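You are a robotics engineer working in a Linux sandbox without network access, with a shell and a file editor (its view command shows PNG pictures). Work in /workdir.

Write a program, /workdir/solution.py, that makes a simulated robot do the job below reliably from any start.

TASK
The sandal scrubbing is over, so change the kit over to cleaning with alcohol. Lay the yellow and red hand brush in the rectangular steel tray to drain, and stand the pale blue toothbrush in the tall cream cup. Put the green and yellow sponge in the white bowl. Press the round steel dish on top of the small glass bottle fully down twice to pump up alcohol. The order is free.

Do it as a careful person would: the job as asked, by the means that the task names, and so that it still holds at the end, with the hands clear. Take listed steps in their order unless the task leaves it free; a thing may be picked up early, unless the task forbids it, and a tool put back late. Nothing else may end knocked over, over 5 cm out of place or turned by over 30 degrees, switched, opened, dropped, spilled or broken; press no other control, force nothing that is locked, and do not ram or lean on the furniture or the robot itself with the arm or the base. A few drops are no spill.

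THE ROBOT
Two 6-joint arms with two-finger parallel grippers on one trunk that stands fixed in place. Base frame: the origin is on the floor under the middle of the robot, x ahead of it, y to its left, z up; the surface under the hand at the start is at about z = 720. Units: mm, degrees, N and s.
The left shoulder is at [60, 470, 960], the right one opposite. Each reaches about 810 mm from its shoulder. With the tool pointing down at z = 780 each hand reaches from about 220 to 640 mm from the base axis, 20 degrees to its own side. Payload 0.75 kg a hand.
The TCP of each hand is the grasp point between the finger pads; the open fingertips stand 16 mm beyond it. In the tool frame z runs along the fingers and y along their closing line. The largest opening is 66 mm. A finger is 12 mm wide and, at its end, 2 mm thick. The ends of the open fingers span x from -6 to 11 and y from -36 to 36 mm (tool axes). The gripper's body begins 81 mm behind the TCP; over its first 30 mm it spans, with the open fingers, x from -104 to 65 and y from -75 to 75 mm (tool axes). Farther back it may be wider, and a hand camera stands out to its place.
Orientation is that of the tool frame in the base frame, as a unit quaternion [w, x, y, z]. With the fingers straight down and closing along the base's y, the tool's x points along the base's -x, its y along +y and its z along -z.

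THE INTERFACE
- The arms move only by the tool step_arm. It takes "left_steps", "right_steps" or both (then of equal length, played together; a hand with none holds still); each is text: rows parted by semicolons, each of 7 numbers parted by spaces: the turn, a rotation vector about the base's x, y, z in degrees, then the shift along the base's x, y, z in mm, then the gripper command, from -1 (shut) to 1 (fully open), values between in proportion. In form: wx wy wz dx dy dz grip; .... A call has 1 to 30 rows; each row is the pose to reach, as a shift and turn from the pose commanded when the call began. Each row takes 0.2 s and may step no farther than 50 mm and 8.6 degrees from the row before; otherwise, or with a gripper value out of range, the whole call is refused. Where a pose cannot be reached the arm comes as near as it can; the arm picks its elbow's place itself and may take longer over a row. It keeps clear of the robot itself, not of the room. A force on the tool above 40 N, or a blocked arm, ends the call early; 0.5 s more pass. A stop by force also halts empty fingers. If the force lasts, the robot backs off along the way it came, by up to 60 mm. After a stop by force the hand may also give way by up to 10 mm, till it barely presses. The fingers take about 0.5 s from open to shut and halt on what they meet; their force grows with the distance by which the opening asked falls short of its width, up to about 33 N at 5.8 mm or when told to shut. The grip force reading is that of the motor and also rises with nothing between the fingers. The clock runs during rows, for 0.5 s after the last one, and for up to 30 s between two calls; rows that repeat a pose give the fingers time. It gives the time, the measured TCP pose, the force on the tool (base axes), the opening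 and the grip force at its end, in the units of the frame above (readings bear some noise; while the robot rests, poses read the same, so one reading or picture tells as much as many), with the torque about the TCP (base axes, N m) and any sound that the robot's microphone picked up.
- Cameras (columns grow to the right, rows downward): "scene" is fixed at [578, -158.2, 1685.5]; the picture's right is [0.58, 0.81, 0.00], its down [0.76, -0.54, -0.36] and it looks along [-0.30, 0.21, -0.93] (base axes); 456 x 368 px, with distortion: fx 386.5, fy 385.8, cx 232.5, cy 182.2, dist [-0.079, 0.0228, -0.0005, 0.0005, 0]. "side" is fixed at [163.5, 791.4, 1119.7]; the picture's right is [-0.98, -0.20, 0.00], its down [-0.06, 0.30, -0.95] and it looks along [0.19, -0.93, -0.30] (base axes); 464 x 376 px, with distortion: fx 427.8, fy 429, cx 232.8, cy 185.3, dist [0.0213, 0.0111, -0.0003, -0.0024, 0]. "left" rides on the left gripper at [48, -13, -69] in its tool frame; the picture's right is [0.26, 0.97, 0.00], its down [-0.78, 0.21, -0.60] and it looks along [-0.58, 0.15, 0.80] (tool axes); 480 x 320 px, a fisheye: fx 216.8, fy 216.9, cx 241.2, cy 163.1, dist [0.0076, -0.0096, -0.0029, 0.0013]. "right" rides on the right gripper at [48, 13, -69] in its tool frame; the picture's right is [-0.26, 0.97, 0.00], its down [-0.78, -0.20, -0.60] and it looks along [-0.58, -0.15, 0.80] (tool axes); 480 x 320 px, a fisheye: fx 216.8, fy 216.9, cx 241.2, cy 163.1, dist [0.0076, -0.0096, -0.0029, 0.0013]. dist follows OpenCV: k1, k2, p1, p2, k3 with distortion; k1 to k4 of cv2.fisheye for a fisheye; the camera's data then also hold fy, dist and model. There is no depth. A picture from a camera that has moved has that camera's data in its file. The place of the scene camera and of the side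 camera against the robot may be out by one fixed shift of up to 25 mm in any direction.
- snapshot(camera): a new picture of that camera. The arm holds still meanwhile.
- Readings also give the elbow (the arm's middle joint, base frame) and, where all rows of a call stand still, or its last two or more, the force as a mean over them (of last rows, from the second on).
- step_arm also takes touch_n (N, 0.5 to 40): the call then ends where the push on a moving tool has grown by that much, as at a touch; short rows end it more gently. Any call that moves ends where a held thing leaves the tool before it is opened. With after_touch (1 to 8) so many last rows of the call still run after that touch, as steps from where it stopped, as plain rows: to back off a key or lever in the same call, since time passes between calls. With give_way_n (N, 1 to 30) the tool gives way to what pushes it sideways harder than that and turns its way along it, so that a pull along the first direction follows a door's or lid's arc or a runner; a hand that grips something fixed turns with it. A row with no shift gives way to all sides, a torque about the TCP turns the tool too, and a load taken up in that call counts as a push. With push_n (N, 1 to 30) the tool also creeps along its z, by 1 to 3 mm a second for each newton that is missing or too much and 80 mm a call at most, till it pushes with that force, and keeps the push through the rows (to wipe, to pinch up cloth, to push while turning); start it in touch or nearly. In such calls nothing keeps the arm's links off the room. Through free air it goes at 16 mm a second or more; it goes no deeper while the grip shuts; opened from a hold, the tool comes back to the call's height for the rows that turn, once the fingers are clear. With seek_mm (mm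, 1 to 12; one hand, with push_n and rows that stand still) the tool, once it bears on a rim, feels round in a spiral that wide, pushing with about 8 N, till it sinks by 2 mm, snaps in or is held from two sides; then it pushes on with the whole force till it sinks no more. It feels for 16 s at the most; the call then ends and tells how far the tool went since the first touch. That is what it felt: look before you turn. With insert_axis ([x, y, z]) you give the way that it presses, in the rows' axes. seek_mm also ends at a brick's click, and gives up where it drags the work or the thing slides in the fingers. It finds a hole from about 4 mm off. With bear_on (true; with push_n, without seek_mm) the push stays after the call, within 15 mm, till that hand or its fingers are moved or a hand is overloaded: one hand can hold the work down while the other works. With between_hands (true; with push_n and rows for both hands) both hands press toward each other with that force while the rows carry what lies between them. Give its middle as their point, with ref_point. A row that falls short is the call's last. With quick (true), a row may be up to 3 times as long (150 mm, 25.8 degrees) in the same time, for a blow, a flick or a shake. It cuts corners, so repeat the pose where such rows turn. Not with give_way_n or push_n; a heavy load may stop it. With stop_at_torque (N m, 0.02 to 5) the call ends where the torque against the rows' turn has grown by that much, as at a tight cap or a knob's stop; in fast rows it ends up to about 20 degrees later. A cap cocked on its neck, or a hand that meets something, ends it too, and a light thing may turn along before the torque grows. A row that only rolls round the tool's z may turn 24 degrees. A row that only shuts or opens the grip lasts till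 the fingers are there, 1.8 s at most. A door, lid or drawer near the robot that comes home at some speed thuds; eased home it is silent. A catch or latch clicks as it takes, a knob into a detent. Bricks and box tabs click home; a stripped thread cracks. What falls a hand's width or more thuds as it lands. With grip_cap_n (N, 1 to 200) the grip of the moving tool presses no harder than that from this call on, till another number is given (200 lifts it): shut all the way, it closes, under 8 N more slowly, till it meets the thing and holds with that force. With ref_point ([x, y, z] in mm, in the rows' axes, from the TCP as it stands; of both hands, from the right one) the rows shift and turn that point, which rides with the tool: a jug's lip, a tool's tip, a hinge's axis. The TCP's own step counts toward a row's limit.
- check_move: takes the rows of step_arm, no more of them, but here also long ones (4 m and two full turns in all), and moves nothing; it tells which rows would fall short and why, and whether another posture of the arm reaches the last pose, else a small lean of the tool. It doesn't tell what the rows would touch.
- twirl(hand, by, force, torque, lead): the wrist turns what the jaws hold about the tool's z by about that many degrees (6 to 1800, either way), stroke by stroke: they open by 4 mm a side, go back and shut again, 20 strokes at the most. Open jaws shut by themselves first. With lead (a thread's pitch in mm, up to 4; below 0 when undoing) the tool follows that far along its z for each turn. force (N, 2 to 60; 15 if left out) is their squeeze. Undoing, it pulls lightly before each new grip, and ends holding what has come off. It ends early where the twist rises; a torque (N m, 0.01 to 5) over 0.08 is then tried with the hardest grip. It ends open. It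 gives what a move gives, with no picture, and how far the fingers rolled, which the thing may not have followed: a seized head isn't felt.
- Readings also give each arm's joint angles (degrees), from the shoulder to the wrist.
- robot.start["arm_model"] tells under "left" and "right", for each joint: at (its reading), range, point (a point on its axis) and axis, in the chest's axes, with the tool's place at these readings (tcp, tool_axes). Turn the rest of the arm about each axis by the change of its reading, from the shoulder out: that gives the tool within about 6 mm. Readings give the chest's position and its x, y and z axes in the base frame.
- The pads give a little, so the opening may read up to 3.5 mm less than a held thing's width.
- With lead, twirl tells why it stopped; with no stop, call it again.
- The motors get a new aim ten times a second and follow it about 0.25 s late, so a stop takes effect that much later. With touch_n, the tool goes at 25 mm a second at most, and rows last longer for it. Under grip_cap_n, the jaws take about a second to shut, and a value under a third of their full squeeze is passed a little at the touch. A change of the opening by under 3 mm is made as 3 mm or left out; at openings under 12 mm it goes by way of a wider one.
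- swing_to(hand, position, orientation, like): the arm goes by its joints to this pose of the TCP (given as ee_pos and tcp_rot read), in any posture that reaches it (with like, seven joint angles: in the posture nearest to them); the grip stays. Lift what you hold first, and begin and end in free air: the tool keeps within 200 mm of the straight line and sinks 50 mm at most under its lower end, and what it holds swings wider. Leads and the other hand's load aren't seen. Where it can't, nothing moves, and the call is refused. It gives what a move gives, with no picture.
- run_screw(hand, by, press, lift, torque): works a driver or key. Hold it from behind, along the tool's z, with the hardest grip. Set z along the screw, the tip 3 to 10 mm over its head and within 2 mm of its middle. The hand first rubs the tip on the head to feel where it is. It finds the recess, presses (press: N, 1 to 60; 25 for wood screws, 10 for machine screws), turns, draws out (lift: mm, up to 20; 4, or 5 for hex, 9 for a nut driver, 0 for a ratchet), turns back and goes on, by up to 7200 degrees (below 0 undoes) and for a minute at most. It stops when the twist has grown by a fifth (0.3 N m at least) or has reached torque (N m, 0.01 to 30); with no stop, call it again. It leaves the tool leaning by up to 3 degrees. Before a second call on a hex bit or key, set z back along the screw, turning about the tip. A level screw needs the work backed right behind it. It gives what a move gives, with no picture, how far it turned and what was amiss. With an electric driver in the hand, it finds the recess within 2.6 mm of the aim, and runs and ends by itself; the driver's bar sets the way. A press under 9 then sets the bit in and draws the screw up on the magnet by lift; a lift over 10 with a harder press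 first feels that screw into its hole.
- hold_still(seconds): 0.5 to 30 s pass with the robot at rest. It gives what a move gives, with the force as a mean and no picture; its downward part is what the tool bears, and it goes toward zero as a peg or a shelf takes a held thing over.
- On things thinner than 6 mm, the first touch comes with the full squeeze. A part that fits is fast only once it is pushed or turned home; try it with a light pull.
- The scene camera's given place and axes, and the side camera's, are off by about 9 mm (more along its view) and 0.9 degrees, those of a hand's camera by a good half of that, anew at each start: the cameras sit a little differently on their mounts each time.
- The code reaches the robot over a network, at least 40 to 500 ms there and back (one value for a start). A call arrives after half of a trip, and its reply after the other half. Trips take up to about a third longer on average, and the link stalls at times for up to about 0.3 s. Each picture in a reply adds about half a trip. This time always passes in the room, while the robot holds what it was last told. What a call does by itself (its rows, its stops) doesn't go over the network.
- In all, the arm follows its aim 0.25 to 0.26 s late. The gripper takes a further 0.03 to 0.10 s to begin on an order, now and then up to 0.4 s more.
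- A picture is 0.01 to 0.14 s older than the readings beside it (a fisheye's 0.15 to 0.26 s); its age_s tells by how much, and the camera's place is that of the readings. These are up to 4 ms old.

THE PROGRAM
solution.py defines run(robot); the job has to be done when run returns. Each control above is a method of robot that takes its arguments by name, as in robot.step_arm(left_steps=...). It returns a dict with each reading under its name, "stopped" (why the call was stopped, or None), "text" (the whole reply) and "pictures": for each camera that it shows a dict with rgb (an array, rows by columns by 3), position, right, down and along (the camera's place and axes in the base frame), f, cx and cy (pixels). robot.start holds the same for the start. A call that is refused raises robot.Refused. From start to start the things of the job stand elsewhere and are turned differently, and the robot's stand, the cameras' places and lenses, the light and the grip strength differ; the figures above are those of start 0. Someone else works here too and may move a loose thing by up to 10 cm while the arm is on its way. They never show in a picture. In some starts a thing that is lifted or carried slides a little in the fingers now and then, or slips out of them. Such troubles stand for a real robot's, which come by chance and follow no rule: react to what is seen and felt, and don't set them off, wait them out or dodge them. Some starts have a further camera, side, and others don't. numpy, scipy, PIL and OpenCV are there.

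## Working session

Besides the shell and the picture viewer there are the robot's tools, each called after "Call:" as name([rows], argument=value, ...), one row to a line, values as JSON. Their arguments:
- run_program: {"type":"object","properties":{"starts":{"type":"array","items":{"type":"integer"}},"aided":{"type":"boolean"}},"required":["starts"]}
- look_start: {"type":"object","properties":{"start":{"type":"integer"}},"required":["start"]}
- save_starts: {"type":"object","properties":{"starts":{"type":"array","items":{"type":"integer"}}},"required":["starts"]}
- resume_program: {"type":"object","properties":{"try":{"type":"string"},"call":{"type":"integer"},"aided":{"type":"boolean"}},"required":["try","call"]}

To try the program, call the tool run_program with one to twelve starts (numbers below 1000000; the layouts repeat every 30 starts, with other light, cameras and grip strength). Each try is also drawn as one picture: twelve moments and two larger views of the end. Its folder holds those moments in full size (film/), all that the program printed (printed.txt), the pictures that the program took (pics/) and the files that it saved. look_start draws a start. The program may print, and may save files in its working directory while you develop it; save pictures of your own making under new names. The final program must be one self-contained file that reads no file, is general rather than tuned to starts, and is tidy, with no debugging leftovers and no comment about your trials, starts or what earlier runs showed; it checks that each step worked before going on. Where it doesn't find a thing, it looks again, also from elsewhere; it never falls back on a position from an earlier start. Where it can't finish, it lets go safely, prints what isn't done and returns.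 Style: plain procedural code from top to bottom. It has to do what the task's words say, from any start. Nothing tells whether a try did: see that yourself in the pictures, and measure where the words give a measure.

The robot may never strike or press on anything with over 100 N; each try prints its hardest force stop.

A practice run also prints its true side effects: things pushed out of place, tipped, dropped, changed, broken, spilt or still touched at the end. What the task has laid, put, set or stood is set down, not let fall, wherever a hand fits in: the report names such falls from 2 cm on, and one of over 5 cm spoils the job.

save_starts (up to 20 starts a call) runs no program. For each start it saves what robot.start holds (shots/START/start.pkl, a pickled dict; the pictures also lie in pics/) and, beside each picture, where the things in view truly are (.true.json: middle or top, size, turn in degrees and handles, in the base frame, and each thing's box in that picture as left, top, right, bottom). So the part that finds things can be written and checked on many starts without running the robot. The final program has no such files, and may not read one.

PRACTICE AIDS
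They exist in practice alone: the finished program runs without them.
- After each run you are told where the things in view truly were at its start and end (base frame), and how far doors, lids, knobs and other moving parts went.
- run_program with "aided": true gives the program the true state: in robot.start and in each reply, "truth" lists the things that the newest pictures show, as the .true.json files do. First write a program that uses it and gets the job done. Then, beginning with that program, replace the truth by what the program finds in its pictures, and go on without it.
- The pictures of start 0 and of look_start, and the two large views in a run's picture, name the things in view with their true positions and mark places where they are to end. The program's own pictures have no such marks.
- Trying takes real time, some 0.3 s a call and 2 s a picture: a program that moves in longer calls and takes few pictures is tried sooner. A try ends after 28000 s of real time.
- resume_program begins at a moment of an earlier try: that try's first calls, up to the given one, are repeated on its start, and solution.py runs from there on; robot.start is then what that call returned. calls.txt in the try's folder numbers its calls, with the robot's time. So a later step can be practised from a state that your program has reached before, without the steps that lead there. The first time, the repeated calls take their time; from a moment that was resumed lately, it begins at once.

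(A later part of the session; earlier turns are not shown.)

View /workdir/view/b.png

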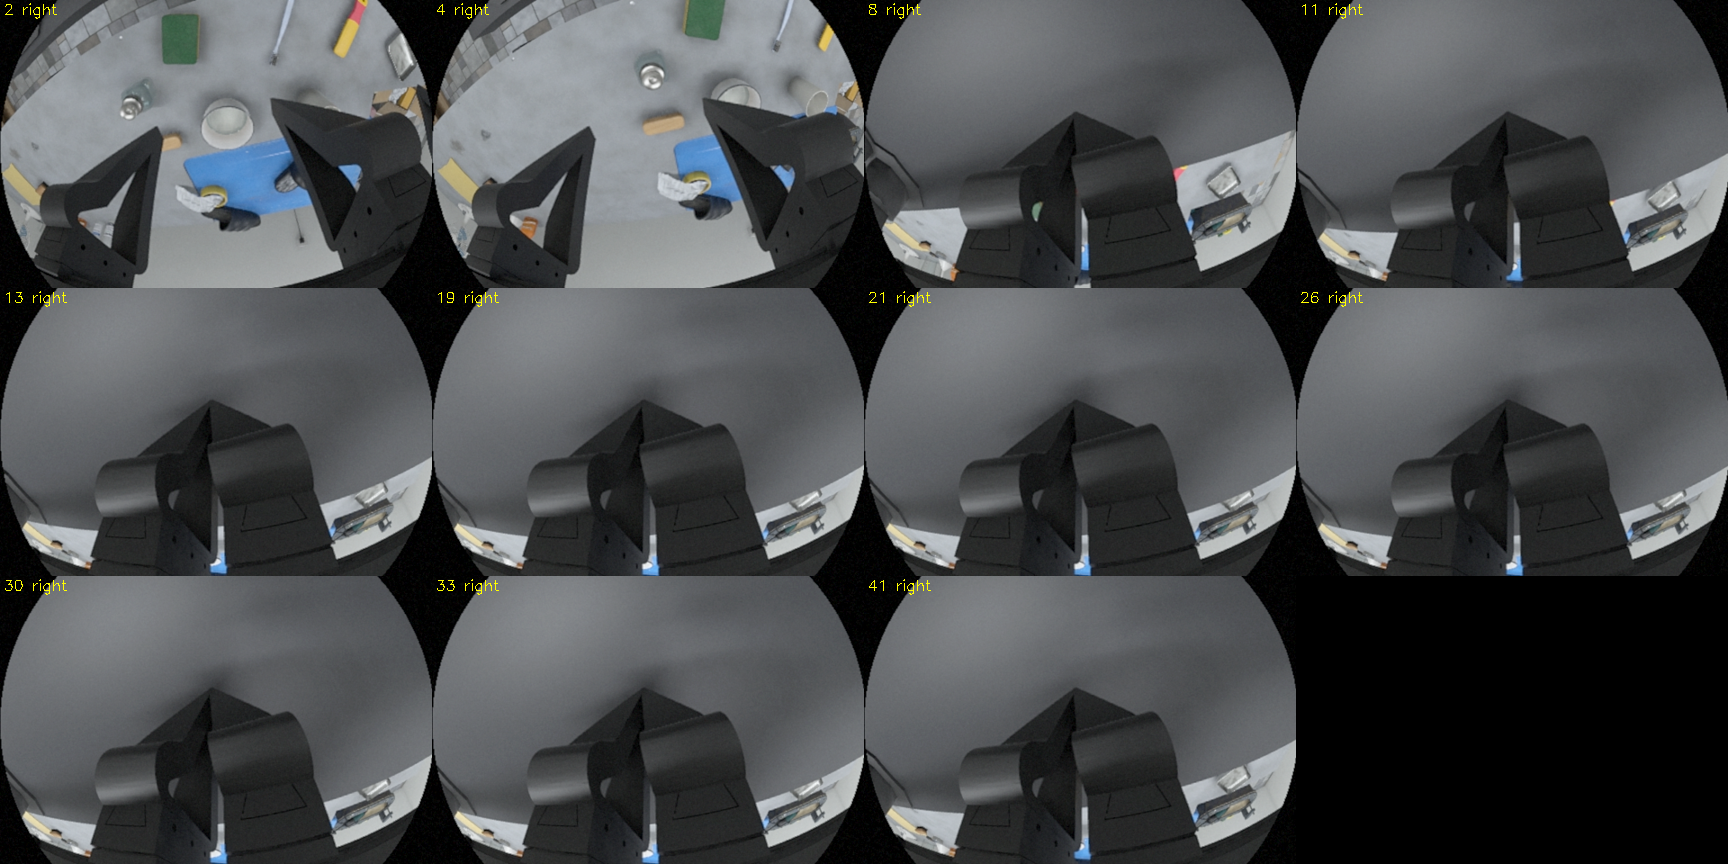

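View /workdir/view/a.png

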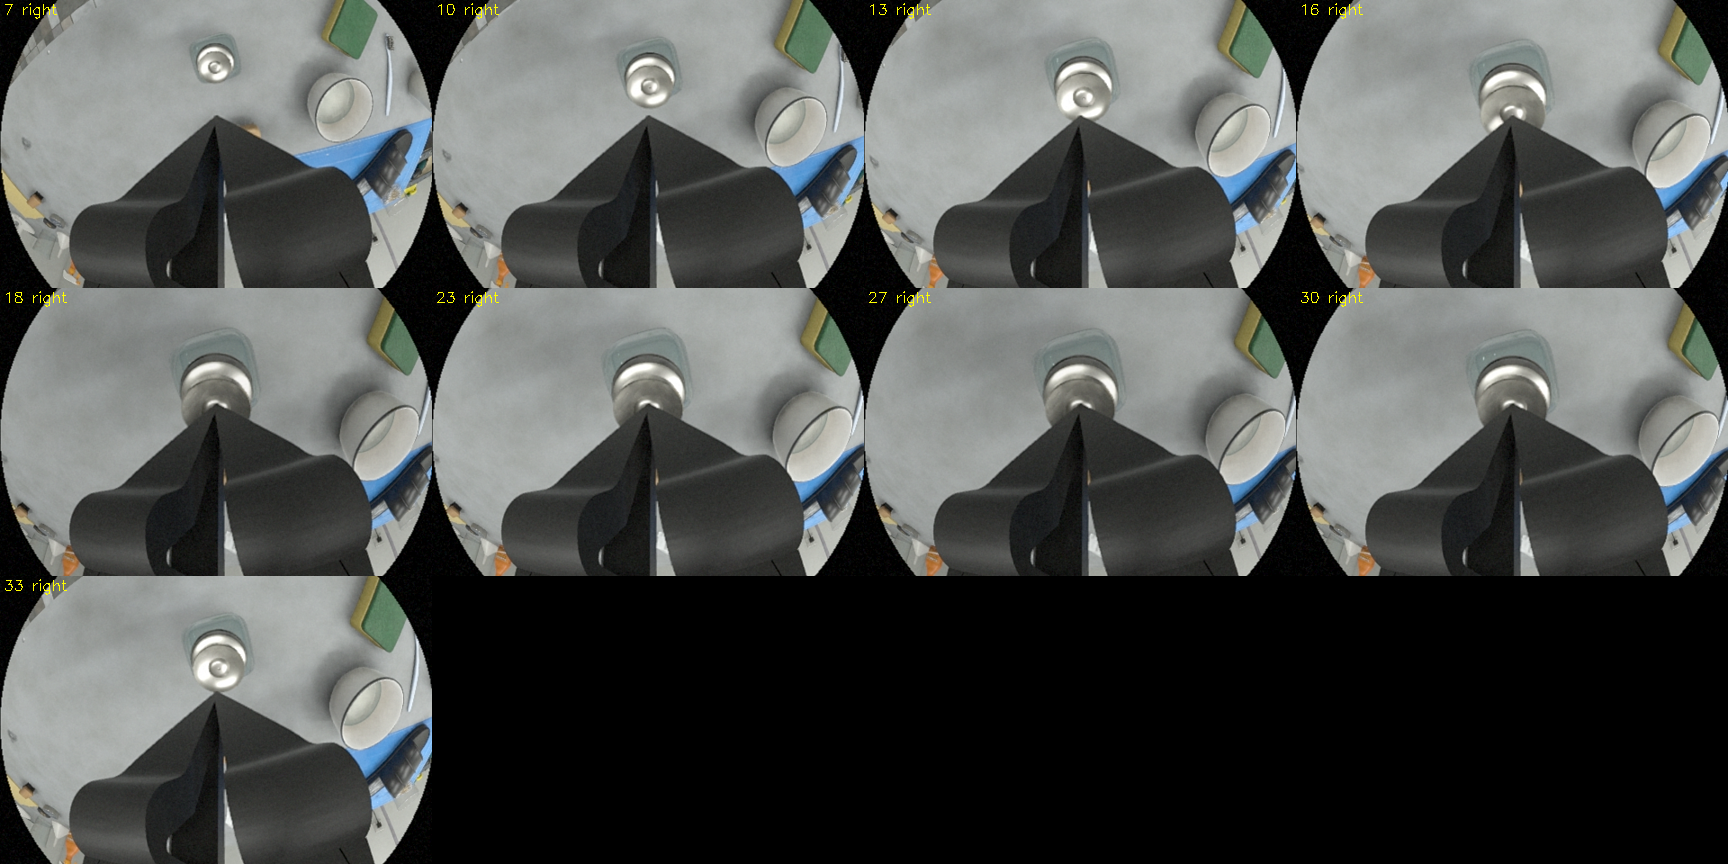

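```bash
cd /workdir && ls -la . src dev runs 2>/dev/null | head -100 && cat dev/build.sh && cat src/a_head.py src/b_model.py
```

```text
.:
total 84
drwxr-xr-x  9 agent agent  4096 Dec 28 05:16 .
drwxr-xr-x 22 root  root   4096 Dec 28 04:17 ..
drwxr-xr-x  2 agent agent  4096 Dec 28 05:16 dev
drwxr-xr-x  2 agent agent  4096 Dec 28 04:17 pics
drwxr-xr-x 20 agent agent  4096 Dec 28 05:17 runs
drwxr-xr-x 22 agent agent  4096 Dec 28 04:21 shots
-rw-r--r--  1 agent agent 46772 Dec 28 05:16 solution.py
drwxr-xr-x  2 agent agent  4096 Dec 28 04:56 src
drwxr-xr-x  3 agent agent  4096 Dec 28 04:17 start0
drwxr-xr-x  2 agent agent  4096 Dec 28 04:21 view

dev:
total 59124
drwxr-xr-x 2 agent agent     4096 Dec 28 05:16 .
drwxr-xr-x 9 agent agent     4096 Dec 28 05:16 ..
-rw-r--r-- 1 agent agent    27654 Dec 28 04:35 E.pkl
-rw-r--r-- 1 agent agent    93886 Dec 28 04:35 E2.pkl
-rwxr-xr-x 1 agent agent      253 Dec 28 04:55 build.sh
-rw-r--r-- 1 agent agent     1525 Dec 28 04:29 collect.py
-rw-r--r-- 1 agent agent      802 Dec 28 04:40 crops.py
-rw-r--r-- 1 agent agent     1569 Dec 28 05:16 ctl.py
-rw-r--r-- 1 agent agent      435 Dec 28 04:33 data.py
-rw-r--r-- 1 agent agent     2116 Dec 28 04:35 errm.py
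-rw-r--r-- 1 agent agent      657 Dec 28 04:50 ex1r.py
-rw-r--r-- 1 agent agent      415 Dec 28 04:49 exp1.py
-rw-r--r-- 1 agent agent     1283 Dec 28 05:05 exp2.py
-rw-r--r-- 1 agent agent      549 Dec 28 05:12 exp3.py
-rw-r--r-- 1 agent agent     1107 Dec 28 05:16 exp4.py
-rw-r--r-- 1 agent agent     3719 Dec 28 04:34 fing.pkl
-rw-r--r-- 1 agent agent     3846 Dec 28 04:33 fing.py
-rw-r--r-- 1 agent agent      933 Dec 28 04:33 fric.py
-rw-r--r-- 1 agent agent      389 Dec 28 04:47 fric2.py
-rw-r--r-- 1 agent agent     1750 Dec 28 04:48 fric3.py
-rw-r--r-- 1 agent agent     1017 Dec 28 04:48 fric4.py
-rw-r--r-- 1 agent agent     1958 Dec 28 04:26 geo.py
-rw-r--r-- 1 agent agent     2379 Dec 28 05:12 harness.py
-rw-r--r-- 1 agent agent      680 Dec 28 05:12 lib.py
-rw-r--r-- 1 agent agent      596 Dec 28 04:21 mont.py
-rw-r--r-- 1 agent agent     3030 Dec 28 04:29 motion.py
-rw-r--r-- 1 agent agent      590 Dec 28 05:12 mv.py
-rw-r--r-- 1 agent agent 60226566 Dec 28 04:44 pumpv.pkl
-rw-r--r-- 1 agent agent     1493 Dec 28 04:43 pumpv.py
-rw-r--r-- 1 agent agent      610 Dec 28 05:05 pv.py
-rw-r--r-- 1 agent agent      157 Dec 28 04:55 says.py
-rw-r--r-- 1 agent agent     2353 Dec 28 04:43 scan.py
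-rw-r--r-- 1 agent agent     1706 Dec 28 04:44 scan2.py
-rw-r--r-- 1 agent agent     3140 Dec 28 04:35 shape.py
-rw-r--r-- 1 agent agent     5895 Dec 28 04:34 truefit.py
-rw-r--r-- 1 agent agent    21355 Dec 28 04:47 vt2_0.pkl
-rw-r--r-- 1 agent agent    16063 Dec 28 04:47 vt2_1.pkl
-rw-r--r-- 1 agent agent      528 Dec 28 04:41 vt2r.py
-rw-r--r-- 1 agent agent     1652 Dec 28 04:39 vtest1.py
-rw-r--r-- 1 agent agent     1245 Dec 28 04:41 vtest2.py
-rw-r--r-- 1 agent agent     1220 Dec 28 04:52 vtest3.py

runs:
total 80
drwxr-xr-x 20 agent agent 4096 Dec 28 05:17 .
drwxr-xr-x  9 agent agent 4096 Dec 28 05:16 ..
drwxr-xr-x  4 agent agent 4096 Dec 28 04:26 002_start0
drwxr-xr-x  4 agent agent 4096 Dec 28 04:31 003_start1
drwxr-xr-x  4 agent agent 4096 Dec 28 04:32 003_start10
drwxr-xr-x  4 agent agent 4096 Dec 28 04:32 003_start11
drwxr-xr-x  4 agent agent 4096 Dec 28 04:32 003_start2
drwxr-xr-x  4 agent agent 4096 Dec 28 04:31 003_start4
drwxr-xr-x  4 agent agent 4096 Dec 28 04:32 003_start6
drwxr-xr-x  4 agent agent 4096 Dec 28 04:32 003_start7
drwxr-xr-x  4 agent agent 4096 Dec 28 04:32 003_start9
drwxr-xr-x  4 agent agent 4096 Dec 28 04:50 004_start0
drwxr-xr-x  4 agent agent 4096 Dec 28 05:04 005_start0
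drwxr-xr-x  4 agent agent 4096 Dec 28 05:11 006_start0
drwxr-xr-x  4 agent agent 4096 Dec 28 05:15 007_start1
drwxr-xr-x  4 agent agent 4096 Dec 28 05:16 007_start2
drwxr-xr-x  4 agent agent 4096 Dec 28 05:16 007_start3
drwxr-xr-x  4 agent agent 4096 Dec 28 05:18 008_start0
drwxr-xr-x  4 agent agent 4096 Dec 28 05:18 008_start1
drwxr-xr-x  4 agent agent 4096 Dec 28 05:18 008_start3

src:
total 60
drwxr-xr-x 2 agent agent  4096 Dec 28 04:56 .
drwxr-xr-x 9 agent agent  4096 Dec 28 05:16 ..
-rw-r--r-- 1 agent agent  3031 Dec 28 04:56 a_head.py
-rw-r--r-- 1 agent agent  7532 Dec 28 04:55 b_model.py
-rw-r--r-- 1 agent agent 16996 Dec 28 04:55 c_vision.py
-rw-r--r-- 1 agent agent  9077 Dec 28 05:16 d_motion.py
-rw-r--r-- 1 agent agent  6650 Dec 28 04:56 e_tasks.py
#!/bin/bash
# usage: build.sh [experiment file] | build.sh final
cd /workdir
if [ "$1" = final ]; then cat src/[a-z]_*.py > solution.py; else cat src/[a-z]_*.py dev/harness.py $1 > solution.py; fi
python3 -m py_compile solution.py && rm -rf __pycache__
"""Puts the hand brush, the toothbrush and the sponge away and pumps the alcohol bottle twice.

The hand cameras find the things by their outlines. The same fits calibrate the arms'
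joint readings, so that things and fingertips are known in one frame. Units: mm, degrees, N.
"""
from itertools import product

import cv2
import numpy as np
from scipy.ndimage import map_coordinates
from scipy.spatial.transform import Rotation

TABLE = 720.0
UP = np.array([0.0, 0.0, 1.0])
HANDS = ("left", "right")
OTHER = {"left": "right", "right": "left"}
SIDE = {"left": -1.0, "right": 1.0}

state = {}


class Trouble(Exception):
    """A step did not work; the text says why."""


def rot(vector):
    return cv2.Rodrigues(np.radians(np.asarray(vector, float)))[0]


def rotvec(matrix):
    return np.degrees(Rotation.from_matrix(matrix).as_rotvec())


def unit(vector):
    return vector / np.linalg.norm(vector, axis=-1, keepdims=True)


def heading(yaw):
    return np.array([np.cos(np.radians(yaw)), np.sin(np.radians(yaw)), 0.0])


# ---------------------------------------------------------------- arm geometry

SHOULDER = {"left": np.array([60.0, 470.0, 960.0]), "right": np.array([60.0, -470.0, 960.0])}
UPPER_ARM, FOREARM, HAND_LENGTH, ARM_BEND = 305.9, 300.0, 200.0, 11.31
LIMITS = np.array([[-120, 120], [-60, 68], [18, 165], [-150, 150], [14, 122], [-170, 170]], float)
WRIST_TO_TOOL = np.array([[0.0, 0.0, 1.0], [0.0, 1.0, 0.0], [-1.0, 0.0, 0.0]])
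DOWN = np.diag([-1.0, 1.0, -1.0])
TIP = np.array([4.0, 0.0, 16.0])


def forward(hand, q):
    """Place and axes of the tool at these joint angles."""
    side = SIDE[hand]
    waist = rot([0, 0, side * q[0]])
    elbow = SHOULDER[hand] + waist @ rot([0, q[1] + ARM_BEND, 0]) @ (UP * UPPER_ARM)
    forearm = waist @ rot([0, q[1] + q[2] - 90, 0])
    axes = (forearm @ rot([side * q[3], 0, 0]) @ rot([0, q[4], 0]) @ rot([side * q[5], 0, 0])
            @ WRIST_TO_TOOL)
    return elbow + forearm[:, 0] * FOREARM + axes[:, 2] * HAND_LENGTH, axes


def inverse(hand, place, axes):
    """Joint angles for a tool pose; the arm is stretched toward a pose that is too far."""
    side = SIDE[hand]
    wrist = place - axes[:, 2] * HAND_LENGTH - SHOULDER[hand]
    span = np.clip(np.linalg.norm(wrist), 50.0, UPPER_ARM + FOREARM - 0.5)
    waist = np.degrees(np.arctan2(wrist[1], wrist[0]))
    rise = np.arctan2(wrist[2], np.hypot(wrist[0], wrist[1]))
    upper = np.arccos((UPPER_ARM ** 2 + span ** 2 - FOREARM ** 2) / (2 * UPPER_ARM * span))
    lower = np.arccos((FOREARM ** 2 + span ** 2 - UPPER_ARM ** 2) / (2 * FOREARM * span))
    shoulder = 90 - np.degrees(rise + upper) - ARM_BEND
    pitch = np.degrees(lower - rise)
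    m = (rot([0, 0, waist]) @ rot([0, pitch, 0])).T @ axes @ WRIST_TO_TOOL.T
    return np.array([side * waist, shoulder, pitch + 90 - shoulder,
                     side * np.degrees(np.arctan2(m[1, 0], -m[2, 0])),
                     np.degrees(np.arccos(np.clip(m[0, 0], -1, 1))),
                     side * np.degrees(np.arctan2(m[0, 1], m[0, 2]))])


# ---------------------------------------------------------------- what the things look like

def curve(corners, step, closed=True):
    """Evenly spaced points on a counter-clockwise polyline, with their outward normals."""
    corners = np.array([*corners, corners[0]] if closed else corners, float)
    along = np.r_[0, np.cumsum(np.linalg.norm(np.diff(corners, axis=0), axis=1))]
    count = round(along[-1] / step)
    at = (np.arange(count) + 0.5) * along[-1] / count
    points, ahead, behind = (np.c_[np.interp(at + d, along, corners[:, 0]), np.interp(at + d, along, corners[:, 1])]
                             for d in (0, 1, -1))
    return points, unit(ahead - behind) @ [[0, -1], [1, 0]]


def rounded(half_length, half_width, radius, step=5.0):
    corners = [np.array([sx * (half_length - radius), sy * (half_width - radius)]) + radius * heading(90 * k + a)[:2]
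               for k, (sx, sy) in enumerate([(1, 1), (-1, 1), (-1, -1), (1, -1)]) for a in range(0, 91, 5)]
    return curve(corners, step)


def ring(radius, step=5.0):
    return rounded(radius, radius, radius, step)


def mirrored(profile, step=5.0, closed=True):
    """Outline from half widths along the length, running from the +x end round to it."""
    return curve([(x, w) for x, w in profile[::-1]] + [(x, -w) for x, w in profile], step, closed)


def edge(outline, far, near, channel, kind, least, slants=(-9.0, 9.0)):
    """An outline: its heights where it faces away from and toward the camera, how it shows,
    and between which slants of the line of sight the thing itself does not hide it."""
    return dict(points=outline[0], normals=outline[1], far=TABLE + far, near=TABLE + near,
                channel=channel, kind=kind, least=least, slants=slants)


EDGES = {
    "sponge": [edge(rounded(46.6, 31.6, 8), 30.4, 25.3, "green", "rise", 0.08)],
    "brush": [edge(mirrored([(-77.3, 2), (-75, 7.5), (-70.5, 11.5), (-64, 13.3), (-55, 13), (-35, 10.8),
                             (-22, 12.5), (-8, 15.7), (71, 15.7), (75.5, 14), (77.3, 10)]),
                   20.5, 16.3, "warm", "rise", 0.15),
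              edge(curve([(-8, -11), (-8, 11)], 2.5, False), 23, 23, "red", "rise", 0.12),
              edge(curve([(-55.5, 9), (-55.5, -9)], 2.5, False), 23, 23, "red", "rise", 0.12)],
    "toothbrush": [edge(mirrored([(-88.3, 1), (-86.5, 3.3), (-82, 4.7), (-60, 5.3), (-35, 5.9), (-10, 5.6),
                                  (10, 4.7), (30, 3.2), (45, 2.5), (52, 2.8)], 5.0, False),
                        5.5, 4.4, "blue", "rise", 0.05),
                   edge(rounded(13.5, 5, 1, 4.0) + np.array([[[74.5, 0]], [[0, 0]]]), 13, 7, "light", "fall", 0.08)],
    "tray": [edge(rounded(63.1, 43.1, 12), 17, 18.5, "light", "fall", 0.12),
             edge(rounded(56, 36, 7, 8.0), 8, 8, "light", "rise", 0.12, (-9, 0.4))],
    "bowl": [edge(ring(54.8, 8.0), 59.4, 57.4, "light", "valley", 0.025),
             edge(ring(53.4, 8.0), 59, 59, "light", "rise", 0.12, (-9, 0.25)),
             edge(ring(45.3, 8.0), 17.5, 17.5, "teal", "rise", 0.015, (-9, 0.1))],
    "cup": [edge(ring(37.0, 4.0), 94.2, 94.2, "light", "ridge", 0.035)],
    "pump": [edge(ring(7.2, 2.5), 96, 96, "light", "fall", 0.06),
             edge(ring(16.3, 3.0), 99.5, 99.5, "light", "any", 0.06, (-9, 0.05)),
             edge(ring(19.0, 3.0), 79, 79, "light", "rise", 0.15, (0, 9)),
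             edge(ring(21.6, 3.0), 68, 68, "teal", "fall", 0.018, (-0.05, 9))],
}
SYMMETRY = {"sponge": 180, "brush": 360, "toothbrush": 360, "tray": 180, "bowl": 0, "cup": 0, "pump": 0}
THINGS = tuple(EDGES)
GOOD_FIT = {**dict.fromkeys(THINGS, 0.7), "pump": 0.55}
SIGHT = {**dict.fromkeys(THINGS, 520), "pump": 430}

# Half length, half width, corner radius and height of the room that each thing takes up.
BULK = {"sponge": (47, 32, 8, 32), "brush": (78, 16, 8, 24), "toothbrush": (89, 6, 4, 15),
        "tray": (65, 45, 14, 18), "bowl": (55, 55, 55, 59), "cup": (38, 38, 38, 95),
        "pump": (33, 33, 33, 101)}

# Silhouette of the finger near the hand camera and of the far one: x, outward from the pad, z.
FINGER_EDGES = np.array([[[15.85, 11.58, -15], [10.28, -0.75, 13.31], [-1.56, -0.09, 16.44], [-5.53, 0.09, -20]],
                         [[15.68, 11.55, -15], [9.09, -0.08, 15.54], [-1.06, -0.02, 15.71], [-8.76, 0.02, -20]]])
# Cuts through a finger: z, x from and to, outward from the pad from and to.
FINGER_CUTS = np.array([[16, -2, 10, 0, 2], [-15, -10, 17, 0, 13], [-42, -22, 24, 1, 24],
                        [-50, -25, 33, 2, 27], [-58, -25, 33, 3, 28], [-66, -22, 24, 6, 27],
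                        [-81, -20, 22, 8, 27]], float)


# ---------------------------------------------------------------- the estimate

# For each hand: errors of its six joint readings, of its base's place and of its camera's aim,
# and a passing error of the tool's pose. For each thing: x, y and yaw.
HAND_SPREAD = np.array([0.9, 0.6, 0.8, 2.2, 1.4, 2.2, 3, 3, 2.5, 0.3, 0.3, 0.3, 0.9, 0.9, 0.9, 0.22, 0.22, 0.18])
DRIFT = np.r_[0.02 * HAND_SPREAD, 0.02 * HAND_SPREAD, np.full(3 * len(THINGS), 0.1)]
SLOT = {hand: 18 * k + np.arange(18) for k, hand in enumerate(HANDS)}
SLOT.update({name: 36 + 3 * k + np.arange(3) for k, name in enumerate(THINGS)})


def begin(robot):
    spread = np.r_[HAND_SPREAD, HAND_SPREAD, np.full(3 * len(THINGS), 100.0)]
    state.update(robot=robot, mean=np.zeros(len(spread)), cov=np.diag(spread ** 2), known=set(), stowed=set(),
                 mount={}, outlines={hand: [] for hand in HANDS}, white={}, grasp={},
                 held=dict.fromkeys(HANDS), opening=dict.fromkeys(HANDS, 66.0))
    note(robot.start)


def note(reading):
    """Keeps the newest readings, and the joint angles that go with their tool poses."""
    state.update(reading=reading, joints={})
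    for hand in HANDS:
        axes = Rotation.from_quat(np.roll(reading[hand + "_tcp_rot"], -1)).as_matrix()
        state["joints"][hand] = inverse(hand, np.array(reading[hand + "_ee_pos"], float), axes)


def forget(slots, values, spread):
    """Starts these entries of the estimate afresh."""
    state["mean"][slots] = values
    state["cov"][slots, :] = 0
    state["cov"][:, slots] = 0
    state["cov"][slots, slots] = np.square(spread)


def where(name):
    return state["mean"][SLOT[name]].copy()


def joints(hand):
    return state["joints"][hand].copy()


def width(hand):
    return float(state["reading"][hand + "_width"])


def tool_pose(hand, mean=None):
    """Where the tool truly is, as far as the estimate tells."""
    error = (state["mean"] if mean is None else mean)[SLOT[hand]]
    place, axes = forward(hand, joints(hand) + error[:6])
    return place + error[6:9] + error[12:15], rot(error[15:18]) @ axes


def joints_for(hand, place, axes):
    """The joint readings at which the tool truly has this pose."""
    error = state["mean"][SLOT[hand]]
    return inverse(hand, place - error[6:9] - error[12:15], rot(-error[15:18]) @ axes) - error[:6]


def reachable(hand, place, axes, margin=0.0):
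    q = joints_for(hand, place, axes)
    return bool(np.all(q > LIMITS[:, 0] + margin) and np.all(q < LIMITS[:, 1] - margin))


def mount_pose(hand, mean=None):
    """The hand camera in the tool's frame."""
    place, axes = state["mount"][hand]
    turn = rot((state["mean"] if mean is None else mean)[SLOT[hand][9:12]])
    return TIP + turn @ (place - TIP), turn @ axes


def camera_pose(hand, mean=None):
    place, axes = tool_pose(hand, mean)
    lens, lens_axes = mount_pose(hand, mean)
    return place + axes @ lens, axes @ lens_axes
```

```bash
cd /workdir && cat src/c_vision.py
```

```text
# ---------------------------------------------------------------- pictures

def project(picture, camera, points):
    """Pixels of points in a fisheye picture."""
    local = (points - camera[0]) @ camera[1]
    radius = np.hypot(local[..., 0], local[..., 1]) + 1e-9
    angle = np.arctan2(radius, local[..., 2])
    scale = angle * np.polyval([*picture["dist"][3::-1], 1], np.minimum(angle, 1.4) ** 2) / radius
    return local[..., :2] * scale[..., None] * [picture["f"], picture["fy"]] + [picture["cx"], picture["cy"]]


def project_edge(picture, camera, points, tangents):
    """Pixels of points on an edge, and the edge's normals in the picture."""
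    pixels = project(picture, camera, points)
    return pixels, unit(project(picture, camera, points + 0.2 * tangents) - pixels) @ [[0, 1], [-1, 0]]


def sample(image, pixels):
    return map_coordinates(image, [pixels[..., 1], pixels[..., 0]], order=1, mode="nearest")


def contrast(kind, inner, middle, outer):
    """How strongly three values across an edge show that kind of edge."""
    if kind == "ridge":
        return middle - np.maximum(inner, outer)
    if kind == "valley":
        return np.minimum(inner, outer) - middle
    return {"rise": inner - outer, "fall": outer - inner, "any": np.abs(inner - outer)}[kind]


def nearest_edges(image, kind, pixels, normals, reach):
    """The strongest edge within reach along each normal: its pixel and its contrast."""
    offsets = np.arange(-reach - 0.5, reach + 0.6, 0.5)
    across = normals[:, None] * (2.0 if kind in ("ridge", "valley") else 1.25)
    line = pixels[:, None] + normals[:, None] * offsets[:, None]
    score = contrast(kind, sample(image, line - across), sample(image, line), sample(image, line + across))
    best = 1 + (score * (1 - 0.3 * (offsets / reach) ** 2))[:, 1:-1].argmax(1)
    before, peak, after = (score[np.arange(len(best)), best + d] for d in (-1, 0, 1))
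    shift = np.clip(0.5 * (before - after) / np.minimum(before - 2 * peak + after, -1e-6), -1, 1)
    return pixels + normals * (offsets[best] + 0.5 * shift)[:, None], peak


def slopes(function, at, step=0.01):
    """A function's value and its Jacobian."""
    value = function(at)
    return value, np.array([(function(at + d) - value) / step for d in np.eye(len(at)) * step]).T


def calibrate_mount(hand, picture):
    """Places the hand camera on the tool by the outline of the open fingers in this and earlier pictures."""
    state["outlines"][hand].append(np.minimum(picture["rgb"].max(2), 130))
    image = cv2.GaussianBlur(np.max(state["outlines"][hand], 0).astype(np.float32), (0, 0), 0.6)
    place, axes = forward(hand, joints(hand))
    given = axes.T @ (picture["position"] - place)
    u, _, v = np.linalg.svd(axes.T @ np.array([picture["right"], picture["down"], picture["along"]]).T)
    points, tangents = [], []
    for corners, side in zip(FINGER_EDGES, (SIDE[hand], -SIDE[hand])):
        corners = (corners + [0, width(hand) / 2, 0]) * [1, side, 1]
        for a, b, count in zip(corners, corners[1:], (12, 5, 12)):
            points += [a + (b - a) * t for t in (np.arange(count) + 0.8) / (count + 0.6)]
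            tangents += [unit(b - a) * side] * count
    points, tangents = np.array(points), np.array(tangents)
    shift = np.zeros(3)
    for reach in (24, 18, 12, 7, 4, 3, 2.5):
        pixels, normals = project_edge(picture, (given + shift, u @ v), points, tangents)
        found, strength = nearest_edges(image, "fall", pixels, normals, reach)
        good = (strength > 18) & (sample(image, found - 3 * normals) < 70)
        for _ in range(3):
            miss, slope = slopes(lambda s: ((project(picture, (given + s, u @ v), points) - found) * normals).sum(1),
                                 shift)
            weight = good / (1 + (6 * miss / reach) ** 2)
            shift -= np.linalg.solve(slope.T @ (slope * weight[:, None]) + np.eye(3) / 25,
                                     slope.T @ (miss * weight) + shift / 25)
    state["mount"][hand] = (given + shift, u @ v)


def paint_out(mask, picture, camera, points):
    """Blanks the convex hull of these points in a mask."""
    pixels = np.clip(project(picture, camera, points), -2000, 2000).astype(np.int32)
    cv2.fillConvexPoly(mask, cv2.convexHull(pixels), 0)


def bulk_points(name, pose):
    """Points round the foot and the top of a thing that stands at this pose."""
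    rim = rounded(*BULK[name][:3], 12.0)[0] @ rot([0, 0, pose[2]])[:2, :2].T + pose[:2]
    return np.vstack([np.c_[rim, np.full(len(rim), z)] for z in (TABLE, TABLE + BULK[name][3])])


def take_view(hand):
    """A picture of a hand camera, its colour channels and the part that the fingers leave free."""
    picture = state["robot"].snapshot(camera=hand)["pictures"][hand]
    if len(state["outlines"][hand]) < 4 and width(hand) > 64 and not state["held"][hand]:
        calibrate_mount(hand, picture)
    rgb = picture["rgb"].astype(np.float32)
    rows, columns = np.indices(rgb.shape[:2])
    free = (np.hypot(columns - picture["cx"], rows - picture["cy"]) < 230).astype(np.uint8)
    free[[0, -1]] = 0
    cuts = np.array([[[x, y + width(hand) / 2, z] for x in (x0, x1) for y in (y0, y1)]
                     for z, x0, x1, y0, y1 in FINGER_CUTS])
    for side in (1, -1):
        for a, b in zip(cuts, cuts[1:]):
            paint_out(free, picture, mount_pose(hand), np.vstack([a, b]) * [1, side, 1])
    free = cv2.erode(free, np.ones((5, 5), np.uint8))
    camera = camera_pose(hand)
    grid = np.array([[x, y, TABLE] for x in range(260, 560, 8) for y in range(-520, 520, 8)], float)
    pixels = project(picture, camera, grid)
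    pixels = pixels[sample(free, pixels) > 0].astype(int)
    colours = rgb[pixels[:, 1], pixels[:, 0]]
    colours = colours[(np.ptp(colours, axis=1) < 0.25 * colours.mean(1)) & (colours.mean(1) > 55)]
    if len(colours) > 40 or hand not in state["white"]:
        state["white"][hand] = np.median(colours, 0) if len(colours) else np.full(3, 120.0)
    red, green, blue = cv2.split(cv2.GaussianBlur(rgb / state["white"][hand], (0, 0), 0.6).astype(np.float32))
    light = (red + green + blue) / 3
    channels = dict(light=light, green=2 * np.minimum(green - red, green - blue).clip(0), warm=0.6 * (red - blue),
                    red=np.minimum(red - green, 2.5 * (red - green) - 1.5 * (red - blue)).clip(0),
                    blue=1.5 * (blue - red).clip(0, 0.4) + 0.3 * light,
                    teal=cv2.GaussianBlur((green - red).clip(-0.05, 0.12), (0, 0), 0.8))
    return dict(hand=hand, picture=picture, free=free, channels=channels)


def free_for(view, name):
    """The part of a picture in which nothing is known to stand in front of this thing."""
    free = view["free"].copy()
    camera = camera_pose(view["hand"])
    for other in state["known"] - {name}:
        nearer = np.linalg.norm(where(other)[:2] - camera[0][:2]) < np.linalg.norm(where(name)[:2] - camera[0][:2])
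        if BULK[other][3] > 50 and (BULK[name][3] < 50 or nearer):
            paint_out(free, view["picture"], camera, bulk_points(other, where(other)))
    return free


def edge_points(group, pose, lens):
    """An outline's points and tangents in the base frame, and which of them show to a camera at this place."""
    turn = rot([0, 0, pose[2]])[:2, :2]
    points, normals = group["points"] @ turn.T + pose[:2], group["normals"] @ turn.T
    slant = ((lens[:2] - points) * normals).sum(1) / (lens[2] - group["far"])
    height = group["far"] + (group["near"] - group["far"]) * np.clip(0.5 + 4 * slant, 0, 1)
    return (np.c_[points, height], np.c_[-normals[:, 1], normals[:, 0], np.zeros(len(points))],
            (slant > group["slants"][0]) & (slant < group["slants"][1]))


def search(view, name, free, middle, half, yaws):
    """Slides a thing's outline over a top view of the table; gives the pose that fits best."""
    camera = camera_pose(view["hand"])
    cell = 1 if name == "pump" else 2
    border = int(np.hypot(*BULK[name][:2])) // 2 * 2 + 4
    half = np.ceil(np.asarray(half) / 2).astype(int) * 2
    xs, ys = (middle[k] + np.arange(-half[k] - border, half[k] + border + cell) for k in (0, 1))
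    layers = []
    for group in EDGES[name]:
        plane = np.stack([*np.meshgrid(xs, ys, indexing="ij"), np.zeros((len(xs), len(ys)))], -1)
        pixels = project(view["picture"], camera, plane + UP * (group["far"] + group["near"]) / 2).astype(np.float32)
        top = cv2.remap(view["channels"][group["channel"]], pixels, None, cv2.INTER_LINEAR)
        seen = cv2.remap(free, pixels, None, cv2.INTER_NEAREST).astype(np.float32)
        gap = float(np.clip((camera[0][2] - group["far"]) / 95, 1.5, 4.0))
        maps = []
        for k in range(16):
            dx, dy = gap * heading(22.5 * k)[:2]
            inner, outer = (cv2.warpAffine(top, np.array([[1, 0, s * dy], [0, 1, s * dx]]), top.shape[::-1])
                            for s in (1, -1))
            strength = np.clip(contrast(group["kind"], inner, top, outer) / group["least"] - 0.5, 0, 1)
            strength = cv2.dilate(strength * seen, np.ones((cell + 1, cell + 1), np.uint8))
            slant = (camera[0] - plane) @ heading(22.5 * k) / (camera[0][2] - group["far"])
            shown = (slant > group["slants"][0]) & (slant < group["slants"][1])
            maps.append(np.ascontiguousarray(((strength - 0.35) * seen * shown)[::cell, ::cell]))
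        layers.append(maps)
    rows, columns = 2 * half // cell + 1
    best = (-np.inf, None)
    for yaw in yaws:
        turn = rot([0, 0, yaw])[:2, :2]
        total = np.zeros((rows, columns), np.float32)
        for group, maps in zip(EDGES[name], layers):
            normals = group["normals"] @ turn.T
            bins = np.round(np.degrees(np.arctan2(normals[:, 1], normals[:, 0])) / 22.5).astype(int) % 16
            for (i, j), k in zip(np.round((group["points"] @ turn.T + border) / cell).astype(int), bins):
                total += maps[k][i:i + rows, j:j + columns]
        i, j = np.unravel_index(total.argmax(), total.shape)
        if total[i, j] > best[0]:
            best = (total[i, j], np.array([middle[0] - half[0] + i * cell, middle[1] - half[1] + j * cell, yaw]))
    return best[1]


def match(view, name, free, camera, pose, reach):
    """Edges of the picture near a thing's outline: for each point its pixel, normal and flags."""
    parts = []
    for group in EDGES[name]:
        points, tangents, shown = edge_points(group, pose, camera[0])
        pixels, normals = project_edge(view["picture"], camera, points, tangents)
        found, strength = nearest_edges(view["channels"][group["channel"]], group["kind"], pixels, normals, reach)
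        seen = shown & (sample(free, pixels) > 0) & (sample(free, found) > 0)
        parts.append((found, normals, shown, seen, seen & (strength > group["least"])))
    return [np.concatenate(column) for column in zip(*parts)]


def misses(view, name, camera, pose, matched):
    """How many pixels each outline point lies off the edge that it was matched with."""
    points = np.vstack([edge_points(group, pose, camera[0])[0] for group in EDGES[name]])
    return ((project(view["picture"], camera, points) - matched[0]) * matched[1]).sum(1)


def refine(view, slots, sightings):
    """Fits the given entries of the estimate to the edges matched for each thing; changes nothing."""
    prior, mean = state["mean"], state["mean"].copy()
    information = np.linalg.inv(state["cov"])
    sightings = dict(sightings)
    for reach in (0, 0, 4, 2.5, 2):
        def all_misses(values):
            trial = mean.copy()
            trial[slots] = values
            camera = camera_pose(view["hand"], trial)
            return np.concatenate([misses(view, name, camera, trial[SLOT[name]], matched)
                                   for name, (_, matched) in sightings.items()])
        if reach:
            camera = camera_pose(view["hand"], mean)
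            sightings = {name: (free, match(view, name, free, camera, mean[SLOT[name]], reach))
                         for name, (free, _) in sightings.items()}
        miss, slope = slopes(all_misses, mean[slots])
        weight = np.concatenate([matched[4] * 60 / len(matched[4]) for _, matched in sightings.values()])
        weight = weight / (1 + (4 * miss / reach) ** 2) if reach else weight
        normal, gradient = information.copy(), information @ (mean - prior)
        normal[np.ix_(slots, slots)] += slope.T @ (slope * weight[:, None])
        gradient[slots] += slope.T @ (miss * weight)
        mean -= np.linalg.solve(normal, gradient)
    return mean, np.linalg.inv(normal), sightings


def sight(view, name, free, middle, half, yaws):
    """Looks for a thing in a part of the table: its pose, matched edges, share seen and share that fits."""
    pose = search(view, name, free, middle, half, yaws)
    camera = camera_pose(view["hand"])
    doubt = np.sqrt(np.diag(state["cov"])[SLOT[view["hand"]][3:6]]).mean()
    spread = np.array([10, 10, 10, 0.3 + doubt, 0.3 + doubt, 2 + 3 * doubt])

    def leaned(values):
        turn = rot([values[3], values[4], 0])
        pivot = np.r_[pose[:2], TABLE]
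        return pivot + turn @ (camera[0] - pivot) + UP * values[5], turn @ camera[1]

    values = np.zeros(6)
    for reach in (5, 3, 2):
        matched = match(view, name, free, leaned(values), pose + values[:3], reach)
        for _ in range(2):
            miss, slope = slopes(lambda v: misses(view, name, leaned(v), pose + v[:3], matched), values)
            weight = matched[4] / (1 + (3 * miss / reach) ** 2)
            values -= np.linalg.solve(slope.T @ (slope * weight[:, None]) + np.diag(spread ** -2),
                                      slope.T @ (miss * weight) + values / spread ** 2)
    shown, seen, fits = matched[2], matched[3], matched[4] & (np.abs(miss) < 1.0)
    return pose + values[:3], (*matched[:4], fits), seen.sum() / shown.sum(), fits.sum() / max(seen.sum(), 1)


def share_in_view(view, name, free):
    """How much of a known thing's outline should show in a picture."""
    camera = camera_pose(view["hand"])
    points, _, shown = (np.concatenate(column) for column in
                        zip(*[edge_points(group, where(name), camera[0]) for group in EDGES[name]]))
    if np.linalg.norm(points.mean(0) - camera[0]) > SIGHT[name]:
        return 0.0
    return float(np.mean(sample(free, project(view["picture"], camera, points[shown]))))


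def recognise(view, name, free):
    """Finds a thing where it was last seen, else near there, else anywhere in view; or gives None."""
    lens = camera_pose(view["hand"])[0]
    middle, half, near = np.array([430.0, np.clip(lens[1], -200, 200)]), (210, 320), None
    if name in state["known"]:
        share = share_in_view(view, name, free)
        if share < 0.3:
            return None
        doubt = np.sqrt(np.diag(state["cov"])[SLOT[view["hand"]][3:5]].sum())
        room = 10 + 0.04 * doubt * np.linalg.norm(lens - np.r_[where(name)[:2], TABLE])
        turns = np.arange(-9, 10, 3) if SYMMETRY[name] else np.zeros(1)
        near = sight(view, name, free, where(name)[:2], (room, room), where(name)[2] + turns)
        near = near if near[2] > 0.3 and near[3] > GOOD_FIT[name] else None
        if share < 0.6 or (near and near[3] > GOOD_FIT[name] + 0.12):
            return near
        middle, half = where(name)[:2], (130, 130)
    wide = sight(view, name, free, middle, half, np.arange(0, SYMMETRY[name] or 1, 4.0))
    if (wide[2] > 0.65 and wide[3] > GOOD_FIT[name] and np.linalg.norm(lens - np.r_[wide[0][:2], TABLE]) < SIGHT[name]
            and (not near or wide[2] * wide[3] > 1.15 * near[2] * near[3])):
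        return wide
    steep = np.linalg.norm(lens[:2] - middle) < 0.6 * (lens[2] - TABLE)
    if not near and name in state["known"] and share > 0.7 and steep:
        state["known"].remove(name)
    return near


def look(hand):
    """Brings the estimate up to date with a picture of this hand's camera; gives the things that it shows."""
    forget(SLOT[hand][12:], 0, HAND_SPREAD[12:])
    state["cov"] += np.diag(DRIFT ** 2)
    view = take_view(hand)
    sightings = {}
    for name in THINGS:
        if name in state["stowed"] or name in state["held"].values():
            continue
        free = free_for(view, name)
        found = recognise(view, name, free)
        if not found:
            continue
        sightings[name] = (free, found[1])
        moved = name not in state["known"] or np.abs(found[0] - where(name)).max() > 45
        if not moved:
            change = refine(view, np.r_[SLOT[hand], SLOT[name]], {name: sightings[name]})[0] - state["mean"]
            moved = change @ np.linalg.solve(state["cov"], change) > 25
        if moved:
            forget(SLOT[name], found[0], [60, 60, 20])
    if sightings:
        slots = np.concatenate([SLOT[hand], *(SLOT[name] for name in sightings)])
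        state["mean"], state["cov"], _ = refine(view, slots, sightings)
        state["known"] |= set(sightings)
    return set(sightings)
```

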